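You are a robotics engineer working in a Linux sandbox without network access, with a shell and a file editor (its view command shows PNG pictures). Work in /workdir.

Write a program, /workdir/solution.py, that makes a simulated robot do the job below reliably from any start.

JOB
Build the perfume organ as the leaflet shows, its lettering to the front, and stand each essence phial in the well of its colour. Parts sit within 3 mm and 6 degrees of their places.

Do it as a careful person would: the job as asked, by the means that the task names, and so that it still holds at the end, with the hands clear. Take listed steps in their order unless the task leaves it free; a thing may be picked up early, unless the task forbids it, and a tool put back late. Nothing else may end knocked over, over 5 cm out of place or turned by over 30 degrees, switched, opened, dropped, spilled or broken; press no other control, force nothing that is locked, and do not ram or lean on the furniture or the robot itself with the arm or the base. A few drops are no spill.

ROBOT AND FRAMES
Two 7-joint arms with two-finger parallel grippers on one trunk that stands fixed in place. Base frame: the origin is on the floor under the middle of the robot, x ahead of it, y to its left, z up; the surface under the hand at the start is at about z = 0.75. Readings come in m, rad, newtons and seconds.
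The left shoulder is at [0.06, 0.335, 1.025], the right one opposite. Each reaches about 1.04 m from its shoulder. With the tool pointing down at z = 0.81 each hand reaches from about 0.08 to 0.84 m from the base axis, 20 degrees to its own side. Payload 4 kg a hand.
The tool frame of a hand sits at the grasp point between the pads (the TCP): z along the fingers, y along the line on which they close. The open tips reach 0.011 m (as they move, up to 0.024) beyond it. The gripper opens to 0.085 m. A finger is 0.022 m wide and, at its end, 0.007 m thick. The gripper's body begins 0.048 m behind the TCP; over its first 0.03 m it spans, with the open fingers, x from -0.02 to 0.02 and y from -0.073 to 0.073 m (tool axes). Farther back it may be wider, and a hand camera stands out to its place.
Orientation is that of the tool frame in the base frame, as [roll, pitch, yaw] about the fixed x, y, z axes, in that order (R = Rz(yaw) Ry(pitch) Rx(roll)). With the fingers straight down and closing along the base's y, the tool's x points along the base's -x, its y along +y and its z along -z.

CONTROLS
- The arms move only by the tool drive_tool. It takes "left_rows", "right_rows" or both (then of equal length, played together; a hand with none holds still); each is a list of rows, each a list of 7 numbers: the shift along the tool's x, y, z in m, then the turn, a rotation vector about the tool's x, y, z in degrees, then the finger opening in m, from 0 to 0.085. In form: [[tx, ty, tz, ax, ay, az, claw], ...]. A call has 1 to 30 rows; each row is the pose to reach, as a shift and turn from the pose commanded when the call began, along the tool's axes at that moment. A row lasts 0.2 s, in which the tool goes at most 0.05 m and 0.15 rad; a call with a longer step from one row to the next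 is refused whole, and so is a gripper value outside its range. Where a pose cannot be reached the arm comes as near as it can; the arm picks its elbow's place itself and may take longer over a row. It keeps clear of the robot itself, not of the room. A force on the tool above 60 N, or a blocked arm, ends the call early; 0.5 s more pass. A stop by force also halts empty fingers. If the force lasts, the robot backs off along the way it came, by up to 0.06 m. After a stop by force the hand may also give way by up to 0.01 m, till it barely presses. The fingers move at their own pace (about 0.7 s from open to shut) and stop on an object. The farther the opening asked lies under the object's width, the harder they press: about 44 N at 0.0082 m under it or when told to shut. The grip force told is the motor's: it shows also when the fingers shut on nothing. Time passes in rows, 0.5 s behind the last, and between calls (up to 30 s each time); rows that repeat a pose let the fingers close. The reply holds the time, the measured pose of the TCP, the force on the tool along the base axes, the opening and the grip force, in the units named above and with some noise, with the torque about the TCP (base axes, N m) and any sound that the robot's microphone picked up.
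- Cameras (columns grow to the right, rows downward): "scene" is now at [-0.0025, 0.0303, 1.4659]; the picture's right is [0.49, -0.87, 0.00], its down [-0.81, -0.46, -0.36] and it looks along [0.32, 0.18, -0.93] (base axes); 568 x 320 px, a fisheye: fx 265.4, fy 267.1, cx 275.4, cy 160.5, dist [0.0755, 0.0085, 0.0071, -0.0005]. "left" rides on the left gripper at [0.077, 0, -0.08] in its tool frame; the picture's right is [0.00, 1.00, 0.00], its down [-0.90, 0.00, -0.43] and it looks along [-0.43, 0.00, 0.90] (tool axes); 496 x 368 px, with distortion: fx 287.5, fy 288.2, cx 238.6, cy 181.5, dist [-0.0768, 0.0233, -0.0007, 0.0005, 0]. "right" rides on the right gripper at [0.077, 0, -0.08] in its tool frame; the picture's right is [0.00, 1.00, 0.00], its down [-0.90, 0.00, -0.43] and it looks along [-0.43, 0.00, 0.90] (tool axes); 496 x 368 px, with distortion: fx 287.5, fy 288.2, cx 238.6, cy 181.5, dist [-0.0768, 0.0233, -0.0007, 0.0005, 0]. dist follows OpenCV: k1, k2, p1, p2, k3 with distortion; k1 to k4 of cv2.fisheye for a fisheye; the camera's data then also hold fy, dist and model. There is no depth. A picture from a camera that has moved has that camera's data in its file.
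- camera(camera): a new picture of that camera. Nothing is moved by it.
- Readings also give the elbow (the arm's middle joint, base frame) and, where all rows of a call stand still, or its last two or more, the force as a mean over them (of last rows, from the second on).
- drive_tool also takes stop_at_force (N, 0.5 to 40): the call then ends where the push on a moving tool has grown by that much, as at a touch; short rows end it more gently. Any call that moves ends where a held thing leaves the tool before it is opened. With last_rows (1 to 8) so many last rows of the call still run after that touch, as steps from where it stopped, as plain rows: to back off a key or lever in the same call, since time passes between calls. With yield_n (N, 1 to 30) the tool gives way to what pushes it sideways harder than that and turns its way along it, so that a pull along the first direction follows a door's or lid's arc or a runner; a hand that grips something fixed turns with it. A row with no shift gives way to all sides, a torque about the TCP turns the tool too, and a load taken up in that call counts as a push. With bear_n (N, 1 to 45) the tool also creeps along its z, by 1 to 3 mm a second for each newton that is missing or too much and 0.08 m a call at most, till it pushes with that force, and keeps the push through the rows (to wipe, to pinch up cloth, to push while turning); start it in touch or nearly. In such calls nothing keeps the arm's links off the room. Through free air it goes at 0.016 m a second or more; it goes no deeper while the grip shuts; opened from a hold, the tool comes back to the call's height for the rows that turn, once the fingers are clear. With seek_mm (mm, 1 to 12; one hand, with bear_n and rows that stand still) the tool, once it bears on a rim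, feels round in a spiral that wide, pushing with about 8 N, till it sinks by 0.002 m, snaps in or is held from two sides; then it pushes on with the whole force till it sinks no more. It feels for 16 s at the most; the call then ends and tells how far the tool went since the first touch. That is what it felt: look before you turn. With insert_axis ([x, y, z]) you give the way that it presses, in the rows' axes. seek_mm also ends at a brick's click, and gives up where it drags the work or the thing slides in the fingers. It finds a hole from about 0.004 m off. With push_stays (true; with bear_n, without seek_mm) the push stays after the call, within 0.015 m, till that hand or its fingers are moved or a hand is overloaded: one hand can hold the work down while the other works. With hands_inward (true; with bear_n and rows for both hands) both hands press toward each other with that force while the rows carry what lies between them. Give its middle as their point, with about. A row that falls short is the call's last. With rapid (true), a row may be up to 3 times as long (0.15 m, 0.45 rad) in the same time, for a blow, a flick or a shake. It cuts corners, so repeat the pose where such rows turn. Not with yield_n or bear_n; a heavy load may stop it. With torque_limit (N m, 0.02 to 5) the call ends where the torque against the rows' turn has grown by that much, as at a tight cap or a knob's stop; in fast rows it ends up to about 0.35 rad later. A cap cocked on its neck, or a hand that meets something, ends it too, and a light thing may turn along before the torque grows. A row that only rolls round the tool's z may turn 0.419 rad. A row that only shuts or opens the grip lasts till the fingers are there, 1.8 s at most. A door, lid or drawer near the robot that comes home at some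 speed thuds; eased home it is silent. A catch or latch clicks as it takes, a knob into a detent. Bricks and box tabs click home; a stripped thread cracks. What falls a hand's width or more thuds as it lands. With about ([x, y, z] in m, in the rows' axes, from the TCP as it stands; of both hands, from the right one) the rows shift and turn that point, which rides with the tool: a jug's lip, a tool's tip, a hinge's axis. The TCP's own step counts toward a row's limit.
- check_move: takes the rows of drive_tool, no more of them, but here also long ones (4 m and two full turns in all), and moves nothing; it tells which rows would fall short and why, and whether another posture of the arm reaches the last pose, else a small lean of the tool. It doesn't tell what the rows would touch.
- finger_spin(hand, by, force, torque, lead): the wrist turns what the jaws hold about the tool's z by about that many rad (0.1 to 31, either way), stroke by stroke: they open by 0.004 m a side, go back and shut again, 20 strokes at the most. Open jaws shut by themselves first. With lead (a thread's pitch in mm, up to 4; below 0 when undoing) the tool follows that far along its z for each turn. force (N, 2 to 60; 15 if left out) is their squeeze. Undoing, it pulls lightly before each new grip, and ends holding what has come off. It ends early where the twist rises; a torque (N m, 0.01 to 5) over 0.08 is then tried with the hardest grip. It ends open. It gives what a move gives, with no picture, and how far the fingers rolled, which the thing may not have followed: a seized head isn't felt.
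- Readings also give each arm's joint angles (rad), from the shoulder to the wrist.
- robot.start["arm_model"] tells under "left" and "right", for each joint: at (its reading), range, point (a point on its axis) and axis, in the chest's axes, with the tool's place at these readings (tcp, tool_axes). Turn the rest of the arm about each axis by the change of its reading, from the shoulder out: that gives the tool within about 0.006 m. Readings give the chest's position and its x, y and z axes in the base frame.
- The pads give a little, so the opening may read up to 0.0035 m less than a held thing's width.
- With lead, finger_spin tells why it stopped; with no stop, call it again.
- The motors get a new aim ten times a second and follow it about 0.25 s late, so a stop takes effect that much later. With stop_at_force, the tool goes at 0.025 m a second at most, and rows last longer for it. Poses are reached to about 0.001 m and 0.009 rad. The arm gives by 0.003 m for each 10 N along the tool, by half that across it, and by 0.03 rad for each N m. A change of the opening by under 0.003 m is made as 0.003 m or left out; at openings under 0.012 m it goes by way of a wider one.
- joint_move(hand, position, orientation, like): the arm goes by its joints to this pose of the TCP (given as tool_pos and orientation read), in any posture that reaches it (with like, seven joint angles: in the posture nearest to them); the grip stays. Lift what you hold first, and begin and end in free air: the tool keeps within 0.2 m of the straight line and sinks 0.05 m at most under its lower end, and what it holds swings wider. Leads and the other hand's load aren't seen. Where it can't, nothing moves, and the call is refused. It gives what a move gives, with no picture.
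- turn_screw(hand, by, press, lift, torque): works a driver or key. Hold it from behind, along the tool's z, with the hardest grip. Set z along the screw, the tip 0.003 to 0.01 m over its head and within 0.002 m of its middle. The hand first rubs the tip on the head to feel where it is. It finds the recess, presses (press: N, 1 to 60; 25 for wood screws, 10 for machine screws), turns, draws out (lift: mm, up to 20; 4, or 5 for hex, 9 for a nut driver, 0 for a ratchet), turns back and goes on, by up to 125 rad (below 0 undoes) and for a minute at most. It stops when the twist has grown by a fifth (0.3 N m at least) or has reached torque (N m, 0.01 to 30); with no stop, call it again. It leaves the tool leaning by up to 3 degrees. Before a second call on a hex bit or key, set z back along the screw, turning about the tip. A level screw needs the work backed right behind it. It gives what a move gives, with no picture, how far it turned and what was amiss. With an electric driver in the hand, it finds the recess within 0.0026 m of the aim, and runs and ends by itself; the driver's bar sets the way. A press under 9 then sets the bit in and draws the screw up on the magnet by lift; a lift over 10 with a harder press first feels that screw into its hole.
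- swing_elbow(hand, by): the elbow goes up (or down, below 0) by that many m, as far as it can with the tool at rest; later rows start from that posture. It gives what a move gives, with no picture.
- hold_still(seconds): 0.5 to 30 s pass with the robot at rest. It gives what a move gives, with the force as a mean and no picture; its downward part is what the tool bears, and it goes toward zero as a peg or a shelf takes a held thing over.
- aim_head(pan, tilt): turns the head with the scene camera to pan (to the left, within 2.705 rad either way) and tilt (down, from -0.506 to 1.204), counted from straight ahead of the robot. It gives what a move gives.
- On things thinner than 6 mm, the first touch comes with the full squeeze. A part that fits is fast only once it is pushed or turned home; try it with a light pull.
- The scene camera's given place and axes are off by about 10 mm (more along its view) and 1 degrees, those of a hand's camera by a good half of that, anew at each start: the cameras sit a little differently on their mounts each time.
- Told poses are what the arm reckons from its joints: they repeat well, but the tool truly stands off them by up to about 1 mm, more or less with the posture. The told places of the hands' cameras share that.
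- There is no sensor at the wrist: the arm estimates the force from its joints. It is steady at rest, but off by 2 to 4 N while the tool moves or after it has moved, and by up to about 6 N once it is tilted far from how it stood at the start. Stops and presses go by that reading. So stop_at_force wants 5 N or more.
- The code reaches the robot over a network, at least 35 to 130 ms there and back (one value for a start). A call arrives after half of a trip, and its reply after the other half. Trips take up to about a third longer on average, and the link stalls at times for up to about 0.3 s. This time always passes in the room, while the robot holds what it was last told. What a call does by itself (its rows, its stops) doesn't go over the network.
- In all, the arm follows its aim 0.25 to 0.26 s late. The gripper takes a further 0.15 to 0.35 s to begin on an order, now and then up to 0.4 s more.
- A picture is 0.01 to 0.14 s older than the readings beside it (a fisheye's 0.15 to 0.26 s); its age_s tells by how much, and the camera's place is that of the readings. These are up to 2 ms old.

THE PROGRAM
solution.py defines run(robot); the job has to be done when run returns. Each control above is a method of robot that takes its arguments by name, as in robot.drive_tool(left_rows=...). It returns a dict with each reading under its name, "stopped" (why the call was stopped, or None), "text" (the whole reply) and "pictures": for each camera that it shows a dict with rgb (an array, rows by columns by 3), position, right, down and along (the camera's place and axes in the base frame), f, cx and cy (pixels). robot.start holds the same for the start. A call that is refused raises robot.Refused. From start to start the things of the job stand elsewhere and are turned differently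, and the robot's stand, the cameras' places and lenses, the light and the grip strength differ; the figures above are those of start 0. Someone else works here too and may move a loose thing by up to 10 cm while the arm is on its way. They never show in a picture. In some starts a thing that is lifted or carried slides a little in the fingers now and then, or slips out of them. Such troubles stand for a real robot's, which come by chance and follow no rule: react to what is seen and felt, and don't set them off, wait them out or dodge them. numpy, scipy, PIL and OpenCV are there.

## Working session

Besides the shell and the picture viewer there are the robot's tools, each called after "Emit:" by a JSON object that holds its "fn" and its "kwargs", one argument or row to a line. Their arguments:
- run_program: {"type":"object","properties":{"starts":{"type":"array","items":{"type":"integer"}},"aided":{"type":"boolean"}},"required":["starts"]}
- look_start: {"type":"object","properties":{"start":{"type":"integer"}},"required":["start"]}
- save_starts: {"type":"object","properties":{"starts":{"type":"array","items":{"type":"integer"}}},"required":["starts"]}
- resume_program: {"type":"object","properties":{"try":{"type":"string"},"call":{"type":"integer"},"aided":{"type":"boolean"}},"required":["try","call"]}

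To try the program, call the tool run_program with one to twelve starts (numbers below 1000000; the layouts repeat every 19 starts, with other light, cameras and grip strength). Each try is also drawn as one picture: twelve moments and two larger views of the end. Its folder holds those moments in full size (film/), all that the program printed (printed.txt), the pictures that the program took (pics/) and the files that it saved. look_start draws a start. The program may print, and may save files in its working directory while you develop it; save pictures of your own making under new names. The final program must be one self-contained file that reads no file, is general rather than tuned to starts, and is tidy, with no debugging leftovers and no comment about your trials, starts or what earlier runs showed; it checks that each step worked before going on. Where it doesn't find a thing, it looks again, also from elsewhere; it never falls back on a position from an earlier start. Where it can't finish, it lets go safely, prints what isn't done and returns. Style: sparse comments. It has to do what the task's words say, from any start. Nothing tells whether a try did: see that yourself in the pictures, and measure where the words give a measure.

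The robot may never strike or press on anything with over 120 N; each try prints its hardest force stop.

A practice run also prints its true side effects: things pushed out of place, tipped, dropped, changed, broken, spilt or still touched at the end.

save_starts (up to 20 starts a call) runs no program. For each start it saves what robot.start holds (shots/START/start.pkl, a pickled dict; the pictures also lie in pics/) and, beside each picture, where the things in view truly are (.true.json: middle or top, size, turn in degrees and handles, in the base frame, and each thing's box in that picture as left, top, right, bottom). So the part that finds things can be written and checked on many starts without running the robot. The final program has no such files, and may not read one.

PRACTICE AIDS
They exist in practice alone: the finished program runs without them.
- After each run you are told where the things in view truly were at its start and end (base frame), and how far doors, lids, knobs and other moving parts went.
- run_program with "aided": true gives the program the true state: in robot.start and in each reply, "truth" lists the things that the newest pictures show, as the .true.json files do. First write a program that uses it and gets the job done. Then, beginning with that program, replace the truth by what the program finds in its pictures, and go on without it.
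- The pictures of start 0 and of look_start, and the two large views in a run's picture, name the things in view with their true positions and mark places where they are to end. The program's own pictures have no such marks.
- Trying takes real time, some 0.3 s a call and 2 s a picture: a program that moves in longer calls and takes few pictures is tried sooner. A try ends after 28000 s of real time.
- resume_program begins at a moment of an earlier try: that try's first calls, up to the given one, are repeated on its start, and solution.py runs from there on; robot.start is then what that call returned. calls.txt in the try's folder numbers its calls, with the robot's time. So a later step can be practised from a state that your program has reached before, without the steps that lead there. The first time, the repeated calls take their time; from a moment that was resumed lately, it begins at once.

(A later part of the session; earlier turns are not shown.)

```bash
cd /workdir && cat src/a_geom.py src/b_shapes.py src/c_vision.py
```

```text
"""Builds the perfume organ of the leaflet and stands each phial in the well of its colour."""
import collections
import functools
import itertools

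import cv2
import numpy as np
from scipy.optimize import linear_sum_assignment
from scipy.spatial.transform import Rotation

MM = 0.001
X, Y, Z = np.eye(3)


# ---------------------------------------------------------------- poses

def pose(p=(0, 0, 0), R=np.eye(3)):
    T = np.eye(4)
    T[:3, :3], T[:3, 3] = R, p
    return T


def turn(axis, degrees):
    return Rotation.from_rotvec(np.multiply(axis, np.radians(degrees))).as_matrix()


def rotvec(R):
    return Rotation.from_matrix(R[:3, :3]).as_rotvec()


def inverse(T):
    return pose(-T[:3, :3].T @ T[:3, 3], T[:3, :3].T)


def apply(T, points):
    return np.asarray(points) @ T[:3, :3].T + T[:3, 3]


def shifted(T, by):
    return pose(T[:3, 3] + by, T[:3, :3])


def nudged(T, delta):
    """T after a small shift and turn along its own axes."""
    return T @ pose(delta[:3], Rotation.from_rotvec(delta[3:]).as_matrix())


def offset(A, B):
    """The nudge that takes pose A to pose B."""
    D = inverse(A) @ B
    return np.r_[D[:3, 3], rotvec(D)]


def moved(T, delta):
    """T after a small shift and turn along the base axes."""
    return pose(T[:3, 3] + delta[:3], Rotation.from_rotvec(delta[3:]).as_matrix() @ T[:3, :3])


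def change(A, B):
    """The move that takes pose A to pose B."""
    return np.r_[B[:3, 3] - A[:3, 3], rotvec(B[:3, :3] @ A[:3, :3].T)]


def adjoint(T):
    """Turns a nudge of pose T into the same nudge told in the frame that T is given in."""
    R = T[:3, :3]
    return np.block([[R, np.cross(T[:3, 3], R.T).T], [0 * R, R]])


def yaw_of(T):
    return np.degrees(np.arctan2(T[1, 0], T[0, 0]))


def lean_of(T):
    return np.degrees(np.arccos(np.clip(T[2, 2], -1, 1)))


def level(T):
    return pose(T[:3, 3], turn(Z, yaw_of(T)))


def wrap(degrees):
    return (degrees + 180) % 360 - 180


def unit(v):
    return v / np.maximum(np.linalg.norm(v, axis=-1, keepdims=True), 1e-12)


def norm(v):
    return np.linalg.norm(v, axis=-1)


# ---------------------------------------------------------------- the kit's parts (given in mm)

FAR = 0.04
HALF_TURN = pose(R=turn(Z, 180))


class Shape:
    """Solids (for occlusion and clearance), sharp edges and round walls (for fitting)."""

    def __init__(self, period, least):
        self.period = period    # after how many degrees round its upright it looks the same
        self.least = least      # the support from which a fit counts
        self.rests = [np.eye(4)]                        # the ways it can lie on a level face
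        self.twins = [np.eye(4)] + [HALF_TURN] * (period == 180)    # the poses that only its colours tell apart
        self.solids, self.drums, self.bands, self.marks, self.arrises = [], [], [], [], []
        self.edges, self.core, self.tint = np.zeros((0, 9)), np.zeros((0, 3)), None
        self.fine = self.edges  # the edges that are made out only from close by

    def box(self, x0, x1, y0, y1, z0, z1):
        self.solids.append((np.array([x0, y0, z0]) * MM, np.array([x1, y1, z1]) * MM, False))

    def rod(self, r, z0, z1):
        self.solids.append((np.array([-r, -r, z0]) * MM, np.array([r, r, z1]) * MM, True))

    def drum(self, r, z0, z1):
        """A rod whose outline shows."""
        self.rod(r, z0, z1)
        self.drums.append((r * MM, z0 * MM, z1 * MM))

    def band(self, r, z, above=0):
        """A line round a wall, made out from close by; above is 1 where it is brighter above, -1 where darker."""
        self.bands.append((r * MM, z * MM, above))

    def pin(self, y, z):
        """An upright pin with a flat, bright top."""
        self.box(-2.5, 2.5, y - 2.5, y + 2.5, z, z + PIN)
        out = ring(1, 16)
        self.fine = np.vstack([self.fine, np.c_[([0, y, z + PIN] + 1.5 * out) * MM, np.cross(Z, out), -out]])

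    def arris(self, a, b, r, first, second):
        """The edge from a to b, rounded off with radius r, between faces that look these two ways."""
        axis = np.linspace(a, b, int(norm(np.subtract(b, a)) / 4) + 2)[1:-1] - r * (first + second)
        self.arrises.append((axis * MM, r * MM, first, second))

    def paint(self, points, tint):
        """Points at which every line of sight meets about this colour."""
        self.core, self.tint = np.array(points) * MM, tint

    def mark(self, points, facing=Z, within=180):
        """Points whose colour, seen from about this side, tells which part it is and which way round."""
        self.marks.append((np.array(points) * MM, facing, np.cos(np.radians(within))))

    def join(self, other, at):
        self.solids += [(lo + at, hi + at, is_round) for lo, hi, is_round in other.solids]
        self.edges = np.vstack([self.edges, other.edges + np.r_[at, np.zeros(6)]])
        self.fine = np.vstack([self.fine, other.fine + np.r_[at, np.zeros(6)]])

    def lies(self, R):
        self.rests.append(pose(-Z * (self.skin @ R[2]).min(), R))

    def add_edge(self, points, tangents, brighter):
        rows = np.hstack(np.broadcast_arrays(points * MM, unit(tangents), np.asarray(brighter, float)))
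        self.edges = np.vstack([self.edges, rows])

    def line(self, a, b, brighter=(0, 0, 0), step=4):
        a, b = np.array(a, float), np.array(b, float)
        length = norm(b - a)
        along = np.linspace(2, length - 2, max(4, int(length / step)))
        self.add_edge(a + np.outer(along / length, b - a), b - a, brighter)

    def outline(self, x0, x1, y0, y1, z, inside=0, step=4):
        """A level rectangle; inside is 1 where it is brighter than its surroundings, -1 where darker."""
        self.line((x0, y0, z), (x1, y0, z), inside * Y, step)
        self.line((x0, y1, z), (x1, y1, z), -inside * Y, step)
        self.line((x0, y0, z), (x0, y1, z), inside * X, step)
        self.line((x1, y0, z), (x1, y1, z), -inside * X, step)

    def circle(self, x, y, z, r, inside=0, count=32):
        out = ring(1, count)
        self.add_edge([x, y, z] + r * out, np.cross(Z, out), -inside * out)

    def skin(self):
        """Points over the surfaces of the solids."""
        parts = []
        for lo, hi, is_round in self.solids:
            axes = [np.linspace(a, b, min(int((b - a) / 0.005) + 2, 40)) for a, b in zip(lo, hi)]
            if is_round:
                parts += [ring(hi[0], 16, z) for z in axes[2]] + [ring(hi[0] / 2, 6, hi[2])]
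            else:
                for k in range(3):
                    face = [axis[[0, -1]] if i == k else axis for i, axis in enumerate(axes)]
                    parts.append(np.stack(np.meshgrid(*face), -1).reshape(-1, 3))
        return np.vstack(parts)

    def inner(self):
        """Points well inside the solids."""
        grids = [np.meshgrid(*[np.linspace(a, b, 2 * int((b - a) / 0.012) + 3)[1:-1] for a, b in zip(lo, hi)])
                 for lo, hi, _ in self.solids]
        return np.vstack([np.stack(grid, -1).reshape(-1, 3) for grid in grids])

    def ball(self):
        middle = (self.corners.min(0) + self.corners.max(0)) / 2
        return middle, norm(self.corners - middle).max()

    def corners(self):
        return np.array([c for lo, hi, _ in self.solids for c in itertools.product(*zip(lo, hi))])

    def distance(self, points):
        """How near the points come to the solids (below zero: inside), up to a finger's length."""
        lo, hi = self.corners.min(0) - FAR, self.corners.max(0) + FAR
        points = points[((points > lo) & (points < hi)).all(1)]
        least = FAR
        for lo, hi, is_round in self.solids if len(points) else ():
            out = np.maximum(lo - points, points - hi)
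            if is_round:
                out = np.c_[norm(points[:, :2]) - hi[0], out[:, 2]]
            least = min(least, (norm(np.maximum(out, 0)) + np.minimum(out.max(1), 0)).min())
        return least

    def contour(self, eye):
        """Edge samples, with the outlines of the round walls as seen from eye."""
        rows = [self.edges, self.fine[norm(self.fine[:, :3] - eye) < 0.2]]
        out = ring(1, 36) @ turn(Z, np.degrees(np.arctan2(eye[1], eye[0])) + 5).T
        grazing = np.interp(norm(eye), (0.17, 0.22), (0.12, 0.25))
        for r, z, above in self.bands if norm(eye) < 0.24 else ():
            front = out[(unit(eye - r * out - z * Z) * out).sum(1) > grazing]
            rows.append(np.c_[r * front + z * Z, np.cross(Z, front), 0 * front + above * Z])
        for axis, r, first, second in self.arrises:
            tangents = 0 * axis + np.cross(first, second)
            normals = unit(np.cross(tangents, eye - axis))
            normals *= np.sign(normals @ (first + second))[:, None]
            points = axis + r * normals
            plain = ~hidden(Thing(self, np.eye(4)), points, 2 * points - eye, -0.3 * MM)      # against the background
            rows.append(np.c_[points, tangents, 0 * axis][plain & (np.minimum(normals @ first, normals @ second) > -0.03)])
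        for r, z0, z1 in self.drums:
            near = out @ eye > r
            rims = r * out + np.outer(np.where(near, z0, z1), Z)
            rows.append(np.c_[rims, np.cross(Z, out), 0 * out])
            if norm(eye[:2]) > 1.5 * r:
                spread = np.arccos(r / norm(eye[:2]))
                for a in np.arctan2(eye[1], eye[0]) + np.array([-spread, spread]):
                    rows.append([[r * np.cos(a), r * np.sin(a), z, 0, 0, 1, 0, 0, 0]
                                 for z in np.linspace(z0 + 1.5 * MM, z1 - 1.5 * MM, 6)])
        return np.vstack(rows)


def bottom(shape, T):
    return (shape.skin @ T[2, :3]).min() + T[2, 3]


def ring(r, count, z=0.0):
    a = np.arange(count) * 2 * np.pi / count
    return np.c_[r * np.cos(a), r * np.sin(a), np.full(count, z)]


# Colours as (log red/green, log blue/green, log brightness); a tint also has its tolerances.
BASE_RGB = np.array([118, 88, 72])
DARK_WOOD = (0.27, -0.19, 4.2), (0.1, 0.12, 0.35)
PLATE, CREST_BACK, PAPER = (-0.04, -0.15, 4.2), (0.22, -0.12, 4.35), (0.04, -0.06, 5.37)
AMBER = (0.33, -0.72, 4.55), (0.13, 0.25, 0.4)
COLOURS = {'yellow': (0.17, -1.1, 4.98), 'green': (-0.53, -0.6, 4.69), 'white': (0.03, -0.02, 5.45),
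           'orange': (0.65, -0.62, 4.92), 'red': (0.97, -0.07, 4.61), 'purple': (0.42, 0.67, 4.72),
           'pink': (0.5, 0.2, 5.24), 'blue': (-0.26, 0.61, 4.74), 'brown': (0.33, -0.23, 4.48),
           'black': (0.03, 0.01, 4.36), 'teal': (-0.86, 0.01, 4.73), 'grey': (0.0, 0.03, 5.04),
           'green tier': (-0.25, -0.19, 4.81), 'pink tier': (0.2, 0.03, 5.35), 'cream tier': (0.04, -0.1, 5.45)}
ROWS = {'green tier': ('brown', 'black', 'teal', 'grey'), 'pink tier': ('red', 'purple', 'pink', 'blue'),
        'cream tier': ('yellow', 'green', 'white', 'orange')}       # from the lowest step up, left to right

SPAN = 112                      # half the distance between the cheeks
BOARD, CHANNEL_TOP, CHANNEL_Y, RING_Y, RING_TOP = 14, 23, 21, -87, 21.8
STEPS = [(-81, -33, 20), (-33, 15, 52), (15, 63, 84), (63, 81, 160)]     # front, back, height
PIN = 12
WELLS, WELL_FLOOR, TIER_TOP = (-75, -25, 25, 75), 4.3, 16.6
CREST_BAR, CREST_TOP = 9.8, 46
PHIAL_TOP, POT_TOP, STRIPS_TOP = 58, 29.5, 65
TOPPLED = (90, 22, 45, 68, 115)         # the leans at which a round part that has fallen is looked for
PROPPED = ((Y, 12), (Y, 24), (Y, 36), (X, 30))      # the same for a tier


def base_shape():
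    s = Shape(360, 0.7)
    s.box(-134, 134, -109, 109, 0, BOARD)
    for x in (-SPAN, SPAN):
        for side in (-1, 1):
            s.box(x + side * 7.5 - 2, x + side * 7.5 + 2, CHANNEL_Y - 85.5, CHANNEL_Y + 85.5, BOARD, CHANNEL_TOP)
        s.outline(x - 9.5, x + 9.5, CHANNEL_Y - 85.5, CHANNEL_Y + 85.5, CHANNEL_TOP, 1, 6)
        s.outline(x - 5.5, x + 5.5, CHANNEL_Y - 81.5, CHANNEL_Y + 81.5, CHANNEL_TOP, -1, 6)
    s.box(-15.5, 15.5, RING_Y - 15.5, RING_Y + 15.5, BOARD, RING_TOP)
    s.circle(0, RING_Y, RING_TOP, 15.8, 1)
    s.circle(0, RING_Y, RING_TOP, 12.65, -1)
    return s


def cheek_shape(sides=(-5, 5)):
    s = Shape(360, 0.52)
    below = 9
    for front, back, top in STEPS:
        s.box(-5, 5, front, back, 0, top)
        s.pin((front + back) / 2, top)
        for x in sides:
            s.line((x, front, top), (x, back, top), step=3)
            s.line((x, front, below), (x, front, top))
        s.line((-5, front, top), (5, front, top), step=4 if sides else 1)
        s.line((-5, front, below), (5, front, below))
        below = top
    s.line((-5, 81, below), (5, 81, below))
    for x in sides:
        s.line((x, 81, 9), (x, 81, below), step=8)
    s.paint([(0, y, z) for z in (15, 45, 75, 114, 150) for front, back, top in STEPS if z < top
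             for y in range(front + 6, back, 10)], DARK_WOOD)
    s.mark(s.core / MM)
    for side in (-90, 90):
        s.lies(turn(Y, side))
    return s


def tier_shape():
    s = Shape(180, 0.65)
    s.box(-122, 122, -22, 22, 0, TIER_TOP)
    s.outline(-122, 122, -22, 22, TIER_TOP, 0, 6)
    s.mark([(x, y, TIER_TOP - 1) for x in (-98, -50, 0, 50, 98) for y in (-12, 0, 12)])
    for x in WELLS:
        s.circle(x, 0, TIER_TOP, 13)
        s.mark(ring(3, 8, 9) + x * X, Z, 32)
    for x in (-SPAN, SPAN):
        s.circle(x, 0, TIER_TOP, 3.2, -1, 12)
    for axis, lean in PROPPED:
        s.lies(turn(axis, lean))
    return s


def crest_shape():
    s = Shape(180, 0.55)
    s.box(-122, 122, -9, 9, 0, CREST_BAR)
    s.box(-89, 89, -5, 5, CREST_BAR, CREST_TOP - 1)
    s.outline(-122, 122, -9, 9, CREST_BAR)
    for side in (-1, 1):
        s.circle(SPAN * side, 0, CREST_BAR, 3.65, 0, 24)
        s.line((-122, 9 * side, 0), (122, 9 * side, 0), step=8)
        s.arris((-87, 6 * side, CREST_TOP), (87, 6 * side, CREST_TOP), 3.5, side * Y, Z)
        s.arris((90 * side, -6, CREST_TOP), (90 * side, 6, CREST_TOP), 3.5, side * X, Z)
        for end in (-1, 1):
            s.line((122 * end, 9 * side, 0), (122 * end, 9 * side, CREST_BAR))
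            s.arris((90 * end, 6 * side, CREST_BAR), (90 * end, 6 * side, CREST_TOP), 3.5, side * Y, end * X)
        s.mark([(x, 6 * side, z) for x in range(-72, 73, 12) for z in (21, 26, 31)], side * Y, 76)
    s.paint([(x, 0, 9) for x in (-104, -96, 96, 104)] + [(x, 0, 45) for x in range(-80, 81, 16)], DARK_WOOD)
    s.lies(turn(X, 94.6))
    return s


def phial_shape():
    s = Shape(0, 0.52)
    s.drum(10, 42, PHIAL_TOP - 1)
    s.drum(12.5, 0.8, 36)
    for z, above in ((7.4, 0), (20.2, 1), (30.1, -1), (33.9, 0)):
        s.band(12.5, z, above)
    s.mark(ring(2.5, 8, PHIAL_TOP - 4))
    for lean in TOPPLED:
        s.lies(turn(X, lean))
    return s


def pot_shape():
    s = Shape(0, 0.6)
    s.drum(12, 0, POT_TOP)
    s.circle(0, 0, POT_TOP, 12)
    s.rod(9.5, POT_TOP, STRIPS_TOP)
    s.paint(np.vstack([ring(8, 8, 9), ring(8, 8, 18)]), AMBER)
    s.mark(s.core / MM)
    s.mark([(x, 0, z) for x in (-3, 0, 3) for z in (42, 48, 54, 60)], Y, 50)
    s.twins.append(pose(POT_TOP * MM * Z, turn(Y, 180)))
    for lean in TOPPLED:
        s.lies(turn(X, lean))
    return s


def leaflet_shape():
    s = Shape(360, 0.55)
    s.box(-225, 225, 0, 305, -6, 0)
    s.outline(-210, 210, 0, 300, 0, 0, 12)
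    for y in (95, 184, 270):
        s.line((-200, y, 0), (200, y, 0), step=12)
    s.outline(109, 193, 13, 81, 0, -1, 3)
    s.paint([(x, y, 0) for x in range(115, 190, 8) for y in (18, 24, 77)], DARK_WOOD)
    s.mark(s.core / MM)
    s.rests = [pose(R=turn(X, 60))]
    return s


def tip_reach(width):
    """How far the finger tips stand beyond the TCP at this opening."""
    return 0.024 - 0.057 + np.sqrt(0.057 ** 2 - (width / 2 - 0.0055) ** 2)


def hand_shape(width, with_camera=True):
    return opened_hand(int(np.clip(round(width / MM), 0, 85)), with_camera)


@functools.lru_cache(maxsize=None)
def opened_hand(width, with_camera):
    s = Shape(360, 0)
    a, tip = width / 2, tip_reach(width * MM) / MM
    knuckle = 64 + 0.26 * a
    for side in (-1, 1):
        for x, y0, y1, z0, z1 in [(11, a, a + 7, tip - 8, tip), (11, a, a + 13, tip - 40, tip - 7),
                                  (15, a, a + 34, tip - 55, tip - 40),
                                  (19, 0.5 * a, (a + 40 + knuckle) / 2, tip - 70, tip - 55),
                                  (19, 0.3 * a, knuckle, -96, tip - 70)]:
            s.box(-x, x, *sorted((side * y0, side * y1)), z0, z1)
        s.line((9, side * a, tip), (-9, side * a, tip), -side * Y, 1)
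        s.line((-11, side * a, tip - 3), (-11, side * a, tip - 24), -side * Y, 1)
    s.box(-20, 20, -42, 42, -100, -48)
    s.box(-40, 40, -40, 40, -260, -98)
    s.box(-50, 50, -50, 50, -350, -260)
    s.box(-56, -30, -18, 18, -122, -80)
    if with_camera:
        s.box(38, 100, -18, 18, -125, -78)
        s.box(38, 82, -48, 48, -168, -135)
    return s


class Thing:
    def __init__(self, shape, T=None, name=''):
        self.shape, self.T, self.name = shape, T, name

    @property
    def middle(self):
        return apply(self.T, self.shape.ball[0])

    def distance(self, points):
        return self.shape.distance(apply(inverse(self.T), points))

    def clashes(self, others):
        inner = apply(self.T, self.shape.inner)
        return any(other.distance(inner) < 0 for other in others)


# ---------------------------------------------------------------- pictures and model fitting

MOUNT = pose([0.077, 0, -0.08], turn(Y, -25.48) @ turn(Z, 90))      # a hand camera in its tool's frame


def camera_pose(picture):
    u, _, vt = np.linalg.svd(np.column_stack([picture['right'], picture['down'], picture['along']]))
    return pose(picture['position'], u @ vt)


def hue(rgb):
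    r, g, b = np.moveaxis(np.log(np.asarray(rgb) + 8), -1, 0)
    return np.stack([r - g, b - g, (r + g + b) / 3], -1)


def likeness(rgb, tint):
    return np.exp(-0.5 * (((hue(rgb) - tint[0]) / tint[1]) ** 2).sum(-1))


class Eye:
    """What is known about one hand camera: its told mount, the errors of that and of its told place, its colour gains."""

    def __init__(self):
        self.mount, self.fix, self.bias = MOUNT, np.eye(4), np.zeros(3)
        self.gain = np.ones(3)


class View:
    def __init__(self, picture, eye, width):
        self.eye, self.told = eye, shifted(camera_pose(picture), eye.bias)
        self.rgb = cv2.GaussianBlur(picture['rgb'].astype(np.float32), (0, 0), 0.6)
        self.focal = np.array([picture['f'], picture['fy']])
        self.centre = np.array([picture['cx'], picture['cy']])
        self.dist = picture['dist']
        self.fingers = hand_shape(width, with_camera=False)
        self.tints = {}

    @property
    def T(self):
        return self.told @ self.eye.fix

    @property
    def tool(self):
        return self.told @ inverse(self.eye.mount)

    @property
    def hand(self):
        return Thing(self.fingers, self.tool)

    def project(self, points):
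        q = apply(inverse(self.T), points)
        depth = np.maximum(q[..., 2], 1e-6)
        x, y = np.clip(q[..., 0] / depth, -2, 2), np.clip(q[..., 1] / depth, -2, 2)
        k1, k2, p1, p2, k3 = self.dist
        r = x * x + y * y
        bent = np.stack([x * k + 2 * p1 * x * y + p2 * (r + 2 * x * x),
                         y * k + p1 * (r + 2 * y * y) + 2 * p2 * x * y], -1)
        return bent * self.focal + self.centre

    def inside(self, uv, margin=3):
        height, width = self.rgb.shape[:2]
        return ((uv >= margin) & (uv <= [width - 1 - margin, height - 1 - margin])).all(-1)

    def sample(self, uv, image=None):
        uv = np.float32(uv)
        grid = uv.reshape(len(uv), -1, 2)
        out = cv2.remap(self.rgb if image is None else image, grid, None, cv2.INTER_LINEAR,
                        borderMode=cv2.BORDER_REPLICATE)
        return out.reshape(*uv.shape[:-1], -1)

    def free(self):
        """1 where the picture is not taken up by the hand."""
        height, width = self.rgb.shape[:2]
        rays = (np.mgrid[2:width:4, 2:height:4].T.reshape(-1, 2) - self.centre) / self.focal
        rays *= 1 - self.dist[0] * (rays ** 2).sum(1, keepdims=True)
        covered = hidden(self.hand, apply(self.T, 0.3 * np.c_[rays, np.ones(len(rays))]), self.T[:3, 3], 3 * MM)
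        return cv2.resize(np.float32(~covered).reshape(height // 4, -1), (width, height))

    def likeness(self, tint):
        if tint not in self.tints:
            self.tints[tint] = np.float32(likeness(self.rgb * self.eye.gain, tint))
        return self.tints[tint]

    def colour(self, points, others=()):
        """The median colour at those of the points that it sees, or None."""
        points = points[self.sees(points, others)]
        return np.median(self.sample(self.project(points)), 0) * self.eye.gain if len(points) > 2 else None

    def sees(self, points, others=(), own=None):
        ok = self.inside(self.project(points))
        if not ok.any():
            return ok
        eye, inside = self.T[:3, 3], points[ok]
        middle = inside.mean(0)
        way, girth = unit(eye - middle), norm(inside - middle).max()
        covered = hidden(own, inside, eye, -0.3 * MM) if own else np.zeros(len(inside), bool)
        for thing in others if own and own.shape is self.fingers else [self.hand, *others]:
            if norm(np.cross(thing.middle - eye, way)) < girth + thing.shape.ball[1]:
                covered |= hidden(thing, inside, eye, 1.5 * MM)
        ok[ok] = ~covered
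        return ok


def hidden(thing, points, eye, grow):
    """Which lines of sight from the points to the eye pass through the thing."""
    back = inverse(thing.T)
    start = apply(back, points)
    way = apply(back, eye) - start
    way[abs(way) < 1e-9] = 1e-9
    hit = np.zeros(len(start), bool)
    for lo, hi, is_round in thing.shape.solids:
        a, b = (lo - grow - start) / way, (hi + grow - start) / way
        enter = np.maximum(np.minimum(a, b).max(1), 0)
        leave = np.minimum(np.maximum(a, b).min(1), 1)
        through = enter < leave
        if is_round:
            t = np.clip(-(start * way)[:, :2].sum(1) / (way ** 2)[:, :2].sum(1), enter, leave)
            through &= norm((start + t[:, None] * way)[:, :2]) < hi[0] + grow
        hit |= through
    return hit


class Matches:
    """The picture's edge nearest to each visible edge sample of a thing, within reach pixels."""

    def __init__(self, view, thing, others, reach):
        self.view = view
        rows = thing.shape.contour(apply(inverse(thing.T), view.T[:3, 3]))
        world = apply(thing.T, rows[:, :3])
        R = thing.T[:3, :3]
        uv = view.project(world)
        tangent = view.project(world + MM * rows[:, 3:6] @ R.T) - uv
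        keep = view.sees(world, others, thing) & (norm(tangent) > 0.25 * view.focal[0] * MM / norm(world - view.T[:3, 3]))
        rows, world, uv, tangent = rows[keep], world[keep], uv[keep], unit(tangent[keep])
        self.index = np.flatnonzero(keep)
        self.points, self.normal = rows[:, :3], tangent[:, ::-1] * [1, -1]
        self.found, self.weight = uv, np.zeros(len(uv))
        if not len(uv):
            return
        steps = np.arange(-reach - 1, reach + 1.01, 0.5)
        across = uv[:, None] + steps[:, None] * self.normal[:, None]
        profile = sum(view.sample(across + k * tangent[:, None]) for k in (-1, 0, 1)) / 3
        slope = profile[:, 2:] - profile[:, :-2]
        strength = norm(slope) / np.sqrt(profile.mean((1, 2))[:, None] / 120 + 0.15)
        sign = np.sign(((view.project(world + MM * rows[:, 6:] @ R.T) - uv) * self.normal).sum(1))
        sign[norm(rows[:, 6:]) == 0] = 0
        left, mid, right = strength[:, :-2], strength[:, 1:-1], strength[:, 2:]
        peak = (mid >= left) & (mid > right) & (sign[:, None] * slope[:, 1:-1, 1] >= 0)
        best = np.argmax(peak * np.sqrt(mid) * np.exp(-0.5 * (steps[2:-2] / reach) ** 2), 1)
        at = np.arange(len(uv)), best
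        shift = 0.25 * (right[at] - left[at]) / np.maximum(2 * mid[at] - left[at] - right[at], 1e-6)
        self.found = uv + (steps[2:-2][best] + shift * peak[at])[:, None] * self.normal
        self.weight = peak[at] * np.clip((mid[at] - 3) / 9, 0, 1)

    def linearise(self, T):
        """Pixel errors at pose T, the samples' places, and how the errors grow as those move."""
        world = apply(T, self.points)
        uv = self.view.project(world)
        slope = np.stack([((self.view.project(world + 1e-5 * e) - uv) * self.normal).sum(1) for e in (X, Y, Z)], 1)
        return ((uv - self.found) * self.normal).sum(1), world, slope / 1e-5


# support: the share of the visible edge samples that the pictures confirm; weakest: that for its worst axis
Fit = collections.namedtuple('Fit', 'T support weakest count information')
WIDE = (8, 5, 3, 2, 2)


def jacobian(T, world, slope):
    local = slope @ T[:3, :3]
    return np.hstack([local, np.cross(apply(inverse(T), world), local)])


def fit(shape, start, views, others, spread, frame=None, reaches=(5, 3, 2, 2)):
    """Moves a shape onto its edges; spread says how freely, along and about the axes of frame or the base's."""
    thing = Thing(shape, start)
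    A = adjoint(inverse(pose(start[:3, 3]) if frame is None else frame) @ start)
    stiffness = A.T @ np.diag(1 / np.square(spread)) @ A
    views = [view for view in views if view.inside(view.project(apply(start, shape.inner))).any()]
    for reach in reaches:
        matches = [m for m in (Matches(view, thing, others, reach) for view in views) if len(m.points)]
        for scale in (0.5 * reach, 0.3 * reach, 0.2 * reach):
            H, g = stiffness.copy(), stiffness @ offset(start, thing.T)
            for m in matches:
                error, world, slope = m.linearise(thing.T)
                J, w = jacobian(thing.T, world, slope), m.weight / (1 + (error / scale) ** 2)
                H += J.T @ (J * w[:, None])
                g += J.T @ (w * error)
            thing.T = nudged(thing.T, -np.linalg.solve(H, g))
    good, count, firm, whole = 0, 0, np.zeros(2), np.full(2, 1e-9)
    for m in matches:
        error, _, slope = m.linearise(thing.T)
        confirmed, bearing = m.weight * (abs(error) < 0.9), (unit(slope) @ thing.T[:3, :2]) ** 4
        good, count = good + confirmed.sum(), count + len(error)
        firm, whole = firm + confirmed @ bearing, whole + bearing.sum(0)
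    return Fit(thing.T, good / max(count, 1), (firm / whole).min(), count, H)


def merit(found):
    return (found.support - 0.4) * found.count


def polish(shape, found, views, others, spread):
    """Shakes a middling fit out of a false hold."""
    kicks = np.eye(6)[[0, 0, 1, 1, 2, 5]] * np.c_[[0.0035, 0.007, 0.0035, 0.007, 0.004, 0.035]]
    for _ in range(3 if 0.36 < found.support < 0.68 else 0):
        best = max((fit(shape, moved(found.T, kick), views, others, spread) for kick in (*kicks, *-kicks)), key=merit)
        if best.support < found.support + 0.02:
            break
        found = best
    return found


def refit(shape, T, views, others, firm, loose, guesses, frame=None):
    """The fit close to T, unless one of the other guesses leads to a plainly better one."""
    kept = fit(shape, T, views, others, firm, frame, WIDE)
    if kept.support > 0.75 and kept.weakest > 0.45:
        return kept
    other = max((fit(shape, guess, views, others, loose, frame, WIDE) for guess in guesses), key=merit)
    dbg('   refit', *['| %.2f %.2f %d %s' % (f.support, f.weakest, f.count, offset(T, f.T) * 1000) for f in (kept, other)])  # DBG
    gain = max(other.support - kept.support, (other.weakest - kept.weakest) / 2.5)
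    plain = gain > np.interp(other.count, (200, 800), (0.2, 0.1)) and other.support > max(0.65, kept.support)
    return other if plain and other.support * other.count > kept.support * kept.count + 2 else kept
```

```bash
cd /workdir && cat src/d_search.py src/e_scene.py
```

```text
# ---------------------------------------------------------------- searching the table

CELL = 0.0025
LOOSE = (0.01, 0.01, 0.006, 0.05, 0.05, 0.05)
TABLE = (0.12, 0.92, -0.54, 0.70)       # the region searched: x from, x to, y from, y to


def around(T, reach):
    x, y = T[:2, 3]
    return x - reach, x + reach, y - reach, y + reach


def level_plane(views, z, xs, ys):
    """For each view: where the cells of the level plane z lie in it, and how freely it sees them."""
    grid = np.stack(np.broadcast_arrays(xs[:, None], ys, z), -1)
    coarse = cv2.resize(grid, (len(ys) // 2, len(xs) // 2), interpolation=cv2.INTER_AREA)
    for view in views:
        uv = cv2.resize(np.float32(view.project(coarse)), (len(ys), len(xs)))
        inside = view.inside(uv, 4)
        if inside.any():
            yield view, uv, inside * view.sample(uv, view.free)[..., 0]


def edge_map(views, z, xs, ys):
    """Edge strength and direction (as a doubled angle) on the level plane z, over all views."""
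    total, seen = np.zeros((len(xs), len(ys), 2), np.float32), np.full((len(xs), len(ys)), 0.1, np.float32)
    for view, uv, free in level_plane(views, z, xs, ys):
        flat = cv2.GaussianBlur(view.sample(cv2.resize(uv, None, fx=2, fy=2)), (0, 0), 0.7)
        gx, gy = (cv2.Sobel(flat, -1, a, 1 - a, scale=1 / 8) for a in (0, 1))
        xx, yy, xy, light = (cv2.transform(a, np.ones((1, 3))) for a in (gx * gx, gy * gy, gx * gy, flat))
        edges = cv2.merge([a / (xx + yy + 20 + 0.25 * light) for a in (xx - yy, 2 * xy)])
        total += cv2.resize(edges, (len(ys), len(xs)), interpolation=cv2.INTER_AREA) * free[..., None]
        seen += free
    return cv2.split(total / np.maximum(seen, min(len(views), 3))[..., None])


def tint_map(views, z, xs, ys, tint):
    total, seen = np.zeros((len(xs), len(ys)), np.float32), np.full((len(xs), len(ys)), 0.1, np.float32)
    for view, uv, free in level_plane(views, z, xs, ys):
        total += view.sample(uv, view.likeness(tint))[..., 0] * free
        seen += free
    return total / seen


def scan(shape, rest, views, region, yaws):
    """The likely poses, best first and with their scores, of a shape that rests like pose rest on a level face."""
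    above = rest[:3, 3] + [1e-3, 0, 10]
    rows = shape.contour(apply(inverse(rest), above))
    points, tangents = apply(rest, rows[:, :3]), rows[:, 3:6] @ rest[:3, :3].T
    keep = np.flatnonzero((abs(tangents[:, 2]) < 0.75) & ~hidden(Thing(shape, rest), points, above, -0.3 * MM))
    keep = keep[np.linspace(0, len(keep) - 1, min(len(keep), 90)).astype(int)]
    points, tangents, core = points[keep], tangents[keep], apply(rest, shape.core)
    pad = int(norm(np.vstack([points, core])[:, :2]).max() / CELL) + 2
    nx, ny = (2 * int((b - a) / CELL / 2) for a, b in (region[:2], region[2:]))
    xs, ys = (start + CELL * np.arange(-pad, n + pad) for start, n in ((region[0], nx), (region[2], ny)))

    def layers(points, make, *more):
        levels = np.round(points[:, 2] / 0.005)
        maps = {k: make(views, points[levels == k, 2].mean(), xs, ys, *more) for k in set(levels)}
        return [maps[k] for k in levels]

    def gather(points, maps, weights):
        total = np.zeros((nx, ny), np.float32)
        for (i, j, _), part, weight in zip(np.round(points / CELL).astype(int) + pad, maps, weights):
            cv2.scaleAdd(part[i:i + nx, j:j + ny], weight / len(points), total, total)
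        return total

    (along, askew), tints = zip(*layers(points, edge_map)), layers(core, tint_map, shape.tint)
    best, best_yaw = np.zeros((nx, ny), np.float32), np.zeros((nx, ny))
    for yaw in yaws:
        R = turn(Z, yaw).T
        doubled = 2 * (np.arctan2(tangents[:, 1], tangents[:, 0]) + np.radians(yaw + 90))
        score = gather(points @ R, along, np.cos(doubled)) + gather(points @ R, askew, np.sin(doubled))
        if len(core):
            score *= np.clip(gather(core @ R, tints, np.ones(len(core))) / 0.45, 0.2, 1) ** 2
        best_yaw[score > best] = yaw
        best = np.maximum(best, score)
    peaks = np.argwhere((best == cv2.dilate(best, np.ones((5, 5)))) & (best > 0.03))
    return [(best[i, j], pose([xs[i + pad], ys[j + pad], 0], turn(Z, best_yaw[i, j])) @ rest)
            for i, j in sorted(peaks, key=lambda at: -best[tuple(at)])[:100]]


def colours(thing, views, others):
    """The hue at each of the thing's marks, or NaN where no picture shows it."""
    found = []
    for points, facing, least in thing.shape.marks:
        points, facing = apply(thing.T, points), thing.T[:3, :3] @ facing
        seen = [view.colour(points, others) for view in views if unit(view.T[:3, 3] - points.mean(0)) @ facing >= least]
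        seen = [colour for colour in seen if colour is not None]
        found.append(np.median(hue(seen), 0) if seen else [np.nan] * 3)
    return np.reshape(found, (-1, 3))


def base_near(view, near, height):
    """The base's fit to one picture alone, as a list of one or none; the camera may be well off along its view."""
    yaws = yaw_of(near) + np.arange(-4, 5, 2)
    hits = [T for up in (0, -0.01, 0.01, -0.02, 0.02)
            for _, T in scan(BASE, pose((height + up) * Z), [view], around(near, 0.04), yaws)[:2]]
    fits = sorted((fit(BASE, T, [view], [], LOOSE) for T in hits), key=merit)
    return [found for found in fits[-1:] if found.support > 0.85 and found.count > 120]


def find_base(views, height):
    """The base's pose by the picture that shows it best, or None; only its ring tells which way round it is."""
    hits = [(score, view, T) for view in views for score, T in scan(BASE, pose(height * Z), [view], TABLE, range(0, 360, 2))[:2]]
    ways = np.eye(4), shifted(HALF_TURN, 2 * CHANNEL_Y * MM * Y)
    fits = [found for _, view, T in sorted(hits, key=lambda hit: -hit[0])[:5] for way in ways
            for found in base_near(view, T @ way, height) if found.count > 180]
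    return max(fits, key=merit).T if fits else None


def calibrate(eye, base, views):
    """Solves for the camera's mount and the base's pose by the base and the finger tips; returns how many views agree."""
    wobble = np.diag(np.square([0.2 * MM] * 3 + [0.0007] * 3))
    for stray in (0.035, 0.015, 0.006, 0.006):
        H = np.diag(1 / np.square([0.008] * 3 + [0.02] * 3 + [0.1, 0.1, 0.1, 0.002, 0.002, 1]))
        g = H @ np.r_[offset(np.eye(4), eye.fix), offset(level(base.T), base.T)]
        agreeing = 0
        for view, seen in views.items():
            found = fit(base.shape, view.T @ seen, [view], [], LOOSE, reaches=(3, 2))
            views[view] = inverse(view.T) @ found.T
            if found.support < 0.75 or found.count < 80 or norm(offset(base.T, found.T)[:2]) > stray:
                continue
            agreeing += 1
            # How the base seems to move as the mount does, in the base's axes.
            A = adjoint(inverse(views[view]))
            W = np.linalg.inv(np.linalg.inv(found.information) + A @ wobble @ A.T)
            J = np.hstack([A, -np.eye(6)])
            H += J.T @ W @ J
            g += J.T @ W @ offset(base.T, found.T)
            tips = fit(view.fingers, view.tool, [view], [], [0.005] * 3 + [1e-5] * 3, reaches=(8, 4, 2))
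            if tips.support > 0.8:
                J = np.hstack([adjoint(inverse(view.tool) @ view.T)[:3], np.zeros((3, 6))]) / (0.5 * MM)
                H += J.T @ J
                g += J.T @ offset(view.tool, tips.T)[:3] / (0.5 * MM)
        step = -np.linalg.solve(H, g)
        eye.fix, base.T = nudged(eye.fix, step[:6]), nudged(base.T, step[6:])
    return agreeing

# ---------------------------------------------------------------- what stands where

BASE, CHEEK, TIER, CREST = base_shape(), cheek_shape(), tier_shape(), crest_shape()
PHIAL, POT, LEAFLET = phial_shape(), pot_shape(), leaflet_shape()
SHAPES = (BASE, LEAFLET, CHEEK, TIER, CREST, PHIAL, POT)
STANDING = (0.004, 0.004, 0.001, 0.004, 0.004, 0.03)
FLAT = (0.004, 0.004, 0.003, 0.0005, 0.0005, 0.03)
MAT = 0.009                     # how far the mat under the base stands above the table
LEDGES = 0.0185 + 0.016 * np.arange(7)      # about these heights the organ has faces that things can land on


class Part(Thing):
    """A thing of the job: the hues of its marks, its seat on another part, and what must be in place before it."""

    def __init__(self, name, shape, hues=(), on=None, seat=(0, 0, 0), needs=()):
        super().__init__(shape, None, name)
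        self.last = None        # its pose before it went missing
        self.lead = None        # while it is missing: a point where something like it was glimpsed
        self.snag = 0.0         # the height at which the finger tips have met something beside it
        self.hues, self.on, self.seat, self.needs = np.reshape(hues, (-1, 3)), on, pose(np.array(seat) * MM), needs

    @property
    def home(self):
        return self.on.T @ self.seat

    @property
    def ready(self):
        return self.on is not None and self.on.T is not None and all(part.placed for part in self.needs)

    @property
    def placed(self):
        if self.on is None or self.T is None or self.on.T is None:
            return False
        D = inverse(self.home) @ self.T
        return norm(D[:3, 3]) < 3 * MM and lean_of(D) < 4.5 and (abs(yaw_of(D)) < 4.5 or not self.shape.period)

    def mismatch(self, hues):
        """How far these hues are from the part's own; about 1 is usual."""
        costs = np.minimum((((hues - self.hues) / (0.13, 0.15, 0.3)) ** 2).mean(1), 12)
        return np.nanmean(costs) if np.isfinite(costs).any() else 3.0 * len(costs)


def askew(shape, T):
    """Poses near T, with one end or side raised."""
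    size = np.ptp(shape.corners, axis=0)
    turns = [turn(axis, sign * min(np.degrees(0.01 / length), 8)) for axis, length in ((X, size[1]), (Y, size[0]))
             for sign in (-1, 1)]
    return [T, shifted(T, 0.01 * Z)] + [shifted(T @ pose(R=R), up * Z) for R in turns for up in (0, 0.005)]


@functools.lru_cache(maxsize=None)
def carcass(parts):
    """The base with these parts in their seats, as one shape; till both cheeks stand, the board's edges count too."""
    s = base_shape()
    for part in parts:
        s.join(part.shape, part.seat[:3, 3])
    if len(parts) < 2:
        for out, half, length in ((Y, 109.85, 130), (-Y, 109.85, 130), (X, 134.7, 105), (-X, 134.7, 105)):
            middle, along = half * out + BOARD * Z, length * np.cross(Z, out)
            s.arris(middle - along, middle + along, 2, out, Z)
    return s


class Scene:
    def __init__(self):
        self.level = 0.759
        self.base, self.leaflet = Part('base', BASE), Part('leaflet', LEAFLET, [DARK_WOOD[0]])
        seats = [(0, CHANNEL_Y + (front + back) / 2, BOARD + top) for front, back, top in STEPS]
        cheeks = [Part(f'{side} cheek', CHEEK, [DARK_WOOD[0]], self.base, (x, CHANNEL_Y, BOARD))
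                  for side, x in (('left', -SPAN), ('right', SPAN))]
        tiers = [Part(name, TIER, [COLOURS[name]] + [COLOURS[well] - 0.6 * Z for well in wells], self.base, seat, cheeks)
                 for (name, wells), seat in zip(ROWS.items(), seats)]
        crest = Part('crest', CREST, [PLATE, CREST_BACK], self.base, seats[3], cheeks)
        phials = [Part(f'{well} phial', PHIAL, [COLOURS[well]], tier, (x, 0, WELL_FLOOR), [tier])
                  for tier in tiers[::-1] for x, well in zip(WELLS, ROWS[tier.name])]
        pot = Part('strip pot', POT, [AMBER[0], PAPER], self.base, (0, RING_Y, BOARD))
        self.steps = [cheeks, *([tier] for tier in tiers), [crest], phials, [pot]]
        self.parts = [part for step in self.steps for part in step]
        self.things = [self.base, self.leaflet, *self.parts]

    def known(self, *but):
        return [thing for thing in self.things if thing.T is not None and thing not in but]

    def missing(self, shape=None):
        return [thing for thing in self.things if thing.T is None and shape in (None, thing.shape)]

    def bears(self, part):
        return any(other.placed and part in other.needs for other in self.parts)

    def put(self, thing, T):
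        """Gives a thing a new pose, or None if it is gone; what is seated on it goes along."""
        for part in self.parts:
            if part.on is thing and part.placed:
                self.put(part, None if T is None else T @ inverse(thing.T) @ part.T)
        thing.T, thing.last = T, thing.T

    def body(self, thing):
        """The shape by which a thing is measured, for the base with the frame built on it; and the other things."""
        built = tuple(part for part in self.parts if part.on is thing and part.shape in (CHEEK, TIER) and part.placed)
        return carcass(built) if thing is self.base else thing.shape, self.known(thing, *built)

    def shown(self, thing, view):
        shape, others = self.body(thing)
        return view.sees(apply(thing.T, shape.inner), others).mean() > (0.4 if thing is self.base else 0.6)

    def confirm(self, thing, views, hands=()):
        """The thing's pose by these pictures, or None if they show that it is no longer about where it was."""
        shape, others = self.body(thing)
        others += hands
        found = refit(shape, thing.T, views, others, STANDING, LOOSE, askew(shape, thing.T))
        if lean_of(inverse(thing.T) @ found.T) > 5:
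            found = refit(shape, found.T, views, others, STANDING, LOOSE, askew(shape, found.T))
        if found.count < 10:
            return thing.T
        hues = colours(Thing(thing.shape, found.T), views, others)
        alike = found.support > 0.62 or np.isnan(hues).all() or thing.mismatch(hues) < 6
        dbg('  confirm', thing.name, [v.n for v in views], '%.2f %.2f' % (found.support, found.weakest), found.count, 'hue %.1f' % thing.mismatch(hues), change(thing.T, found.T) * 1000)  # DBG
        keep(views[-1], thing.name, [Thing(thing.shape, found.T)], others)  # DBG
        return found.T if alike and found.support > 0.8 * thing.shape.least and found.weakest > 0.22 else None

    def track(self, views):
        """The base's pose; where it is not made out, something lies on it, unless it shows plainly nearby."""
        (shape, others), last = self.body(self.base), self.base.T
        T = self.confirm(self.base, views)
        if T is not None:
            return level(T)
        hits = scan(shape, pose(self.level * Z), views, around(last, 0.12), yaw_of(last) + np.arange(-30, 31, 2))
        fits = sorted((fit(shape, T, views, others, FLAT) for _, T in hits[:3]), key=merit)
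        return level(fits[-1].T) if fits and fits[-1].support > 0.6 else last

    def review(self, views, region=TABLE):
        """Brings all that these pictures show well up to date."""
        for thing in sorted(self.things, key=lambda thing: thing.shape is not CHEEK):
            buried = thing.shape is CHEEK and self.bears(thing)
            if thing.T is not None and thing is not self.leaflet and not buried:
                if sum(self.shown(thing, view) for view in views) > 1:
                    self.put(thing, self.track(views) if thing is self.base else self.confirm(thing, views))
                    if thing.placed and not thing.shape.period:
                        thing.T = thing.home
        self.search(views, region)

    def search(self, views, region=TABLE):
        """Looks for all missing things: first standing on the table or in a seat, then as they may have fallen."""
        table, ledges = [self.level - MAT / 2], self.level + LEDGES
        for thing in self.things:
            thing.lead = None
        for shape in filter(self.missing, SHAPES):
            fits = self.in_seats(shape, views) + self.resting(shape, shape.rests[0], table, views, region)
            for part, found in self.identify(shape, fits, views).items():
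                part.T = found.T
        for shape in filter(self.missing, SHAPES[2:]):
            fits = [found for rest in shape.rests[1:] for found in self.resting(shape, rest, table, views, region)]
            plain = sum(found.support > 0.68 for found in self.identify(shape, fits, views).values())
            if plain < len(self.missing(shape)):
                fits += [found for rest in shape.rests
                         for found in self.resting(shape, rest, ledges, views, around(self.base.T, 0.15))]
            for part, found in self.identify(shape, fits, views).items():
                part.T = polish(shape, found, views, self.known(), LOOSE).T
        # The cheeks are alike: each is named after the channel that it stands in.
        a, b = self.steps[0]
        if a.ready and any(T is not None and norm((T - home)[:3, 3]) < 0.02 for T, home in ((a.T, b.home), (b.T, a.home))):
            a.T, a.last, b.T, b.last = b.T, b.last, a.T, a.last

    def in_seats(self, shape, views):
        known = self.known()
        homes = [part.home for part in self.parts if part.shape is shape and part.ready and not part.placed]
        fits = [refit(shape, home, views, known, STANDING, LOOSE, askew(shape, home)) for home in homes]
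        return [found for found, home in zip(fits, homes) if found.T[2, 3] > home[2, 3] - 6 * MM]

    def resting(self, shape, rest, heights, views, region):
        """Fits of the shape where it may rest like this at about one of these heights."""
        known, fits, R = self.known(), [], rest[:3, :3]
        yaws = range(0, max(shape.period, 1), 2) if rest is shape.rests[0] else range(0, 360, 2 if shape.period else 6)
        hits = sorted((hit for z in heights for hit in scan(shape, shifted(rest, z * Z), views, region, yaws)),
                      key=lambda hit: -hit[0])
        free = (T for _, T in hits if not Thing(shape, shifted(T, MAT / 2 * Z)).clashes(known))
        for T in itertools.islice(free, len(self.missing(shape)) + 6):
            found = max((fit(shape, shifted(T, Z * up), views, known, LOOSE) for up in (-MAT / 2, MAT / 2)),
                        key=lambda f: f.support)
            if found.support > 0.42:
                found = fit(shape, found.T, views, known, LOOSE)
            flat = turn(Z, yaw_of(found.T[:3, :3] @ R.T)) @ R
            flat = fit(shape, pose(Thing(shape, found.T).middle - flat @ shape.ball[0], flat), views, known, FLAT)
            fits.append(flat if flat.support > found.support - 0.05 else found)
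        fits.sort(key=merit, reverse=True)
        if shape.period and sum(found.support > 0.68 for found in fits) < len(self.missing(shape)):
            fits[:4] = [polish(shape, found, views, known, LOOSE) for found in fits[:4]]
        return [found for found in fits
                if not Thing(shape, found.T).clashes(known) and bottom(shape, found.T) > self.level - 2.5 * MAT]

    def potlike(self, found, views):
        """With its strips for a cap, the pot can pass for a dark phial."""
        known = self.known()
        return any(rival.support > found.support + 0.05 and pot.mismatch(colours(Thing(POT, rival.T), views, known)) < 2.5
                   for pot in self.missing(POT) for rival in [fit(POT, found.T, views, known, LOOSE)])

    def identify(self, shape, fits, views):
        """Tells by the colours which fit is which missing part, and which way round."""
        wanted, known, chosen = self.missing(shape), self.known(), {}
        alike = [other for other in known if other.shape is shape]
        for found in sorted(fits, key=lambda found: (found.support > shape.least, merit(found)), reverse=True):
            thing = Thing(shape, found.T)
            if found.support > 0.38 and found.count > 30 and not thing.clashes(alike + list(chosen)):
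                if not (shape is PHIAL and self.potlike(found, views)):
                    chosen[thing] = found
        costs, turned = np.zeros((len(wanted), len(chosen))), {}
        for j, (thing, found) in enumerate(chosen.items()):
            others = known + [other for other in chosen if other is not thing and chosen[other].support > shape.least]
            ways = [T for twin in shape.twins for T in [thing.T @ twin] if abs(lean_of(T) - lean_of(thing.T)) < 60]
            hues = [colours(Thing(shape, T), views, others) for T in ways]
            for i, part in enumerate(wanted):
                cost = [part.mismatch(seen) for seen in hues]
                costs[i, j], turned[i, j] = min(cost), found._replace(T=ways[np.argmin(cost)])
                if min(cost) < 2.5 and part.lead is None:
                    part.lead = thing.middle
                if found.support < shape.least or shape.period == 180 and np.ptp(cost) < 0.8:
                    costs[i, j] = np.inf
        pairs = zip(*linear_sum_assignment(np.minimum(costs, 2.5) + 0.1 * np.arange(len(chosen))))
        pairs = list(pairs); [dbg('  found', wanted[i].name, '%.2f hue %.1f lean %.0f' % (turned[i, j].support, costs[i, j], lean_of(turned[i, j].T)), turned[i, j].T[:3, 3] * 1000) for i, j in pairs if costs[i, j] < 2.5]  # DBG
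        return {wanted[i]: turned[i, j] for i, j in pairs if costs[i, j] < 2.5}


class Room:
    """The known things, and where the missing ones last stood, as obstacles."""

    def __init__(self, scene, *but, hands=()):
        ghosts = [Thing(thing.shape, thing.last) for thing in scene.missing() if thing.last is not None and thing not in but]
        self.things = scene.known(*but) + ghosts + list(hands)
        self.cloud = np.vstack([np.zeros((0, 3))] + [apply(thing.T, thing.shape.skin) for thing in self.things])
        unseen = ghosts + [Thing(thing.shape, shifted(thing.shape.rests[0], scene.level * Z)) for thing in scene.missing()]
        self.floor = max([scene.level + STRIPS_TOP * MM] + [apply(thing.T, thing.shape.corners)[:, 2].max() for thing in unseen])

    def gap(self, shape, T):
        return shape.distance(apply(inverse(T), self.cloud))

    def screened(self, points, T):
        """The share of the points that something hides from the camera of a hand at pose T."""
        eye = apply(T, MOUNT[:3, 3])
        near = [thing for thing in self.things if norm(thing.middle - eye) < thing.shape.ball[1] + 0.2]
        return np.any([np.zeros(len(points))] + [hidden(thing, points, eye, 2 * MM) for thing in near], 0).mean()

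    def leeway(self, shape, T):
        """The gap, also to whatever may have come to stand on the table unseen."""
        return min(apply(T, shape.corners)[:, 2].min() - self.floor, self.gap(shape, T))
```

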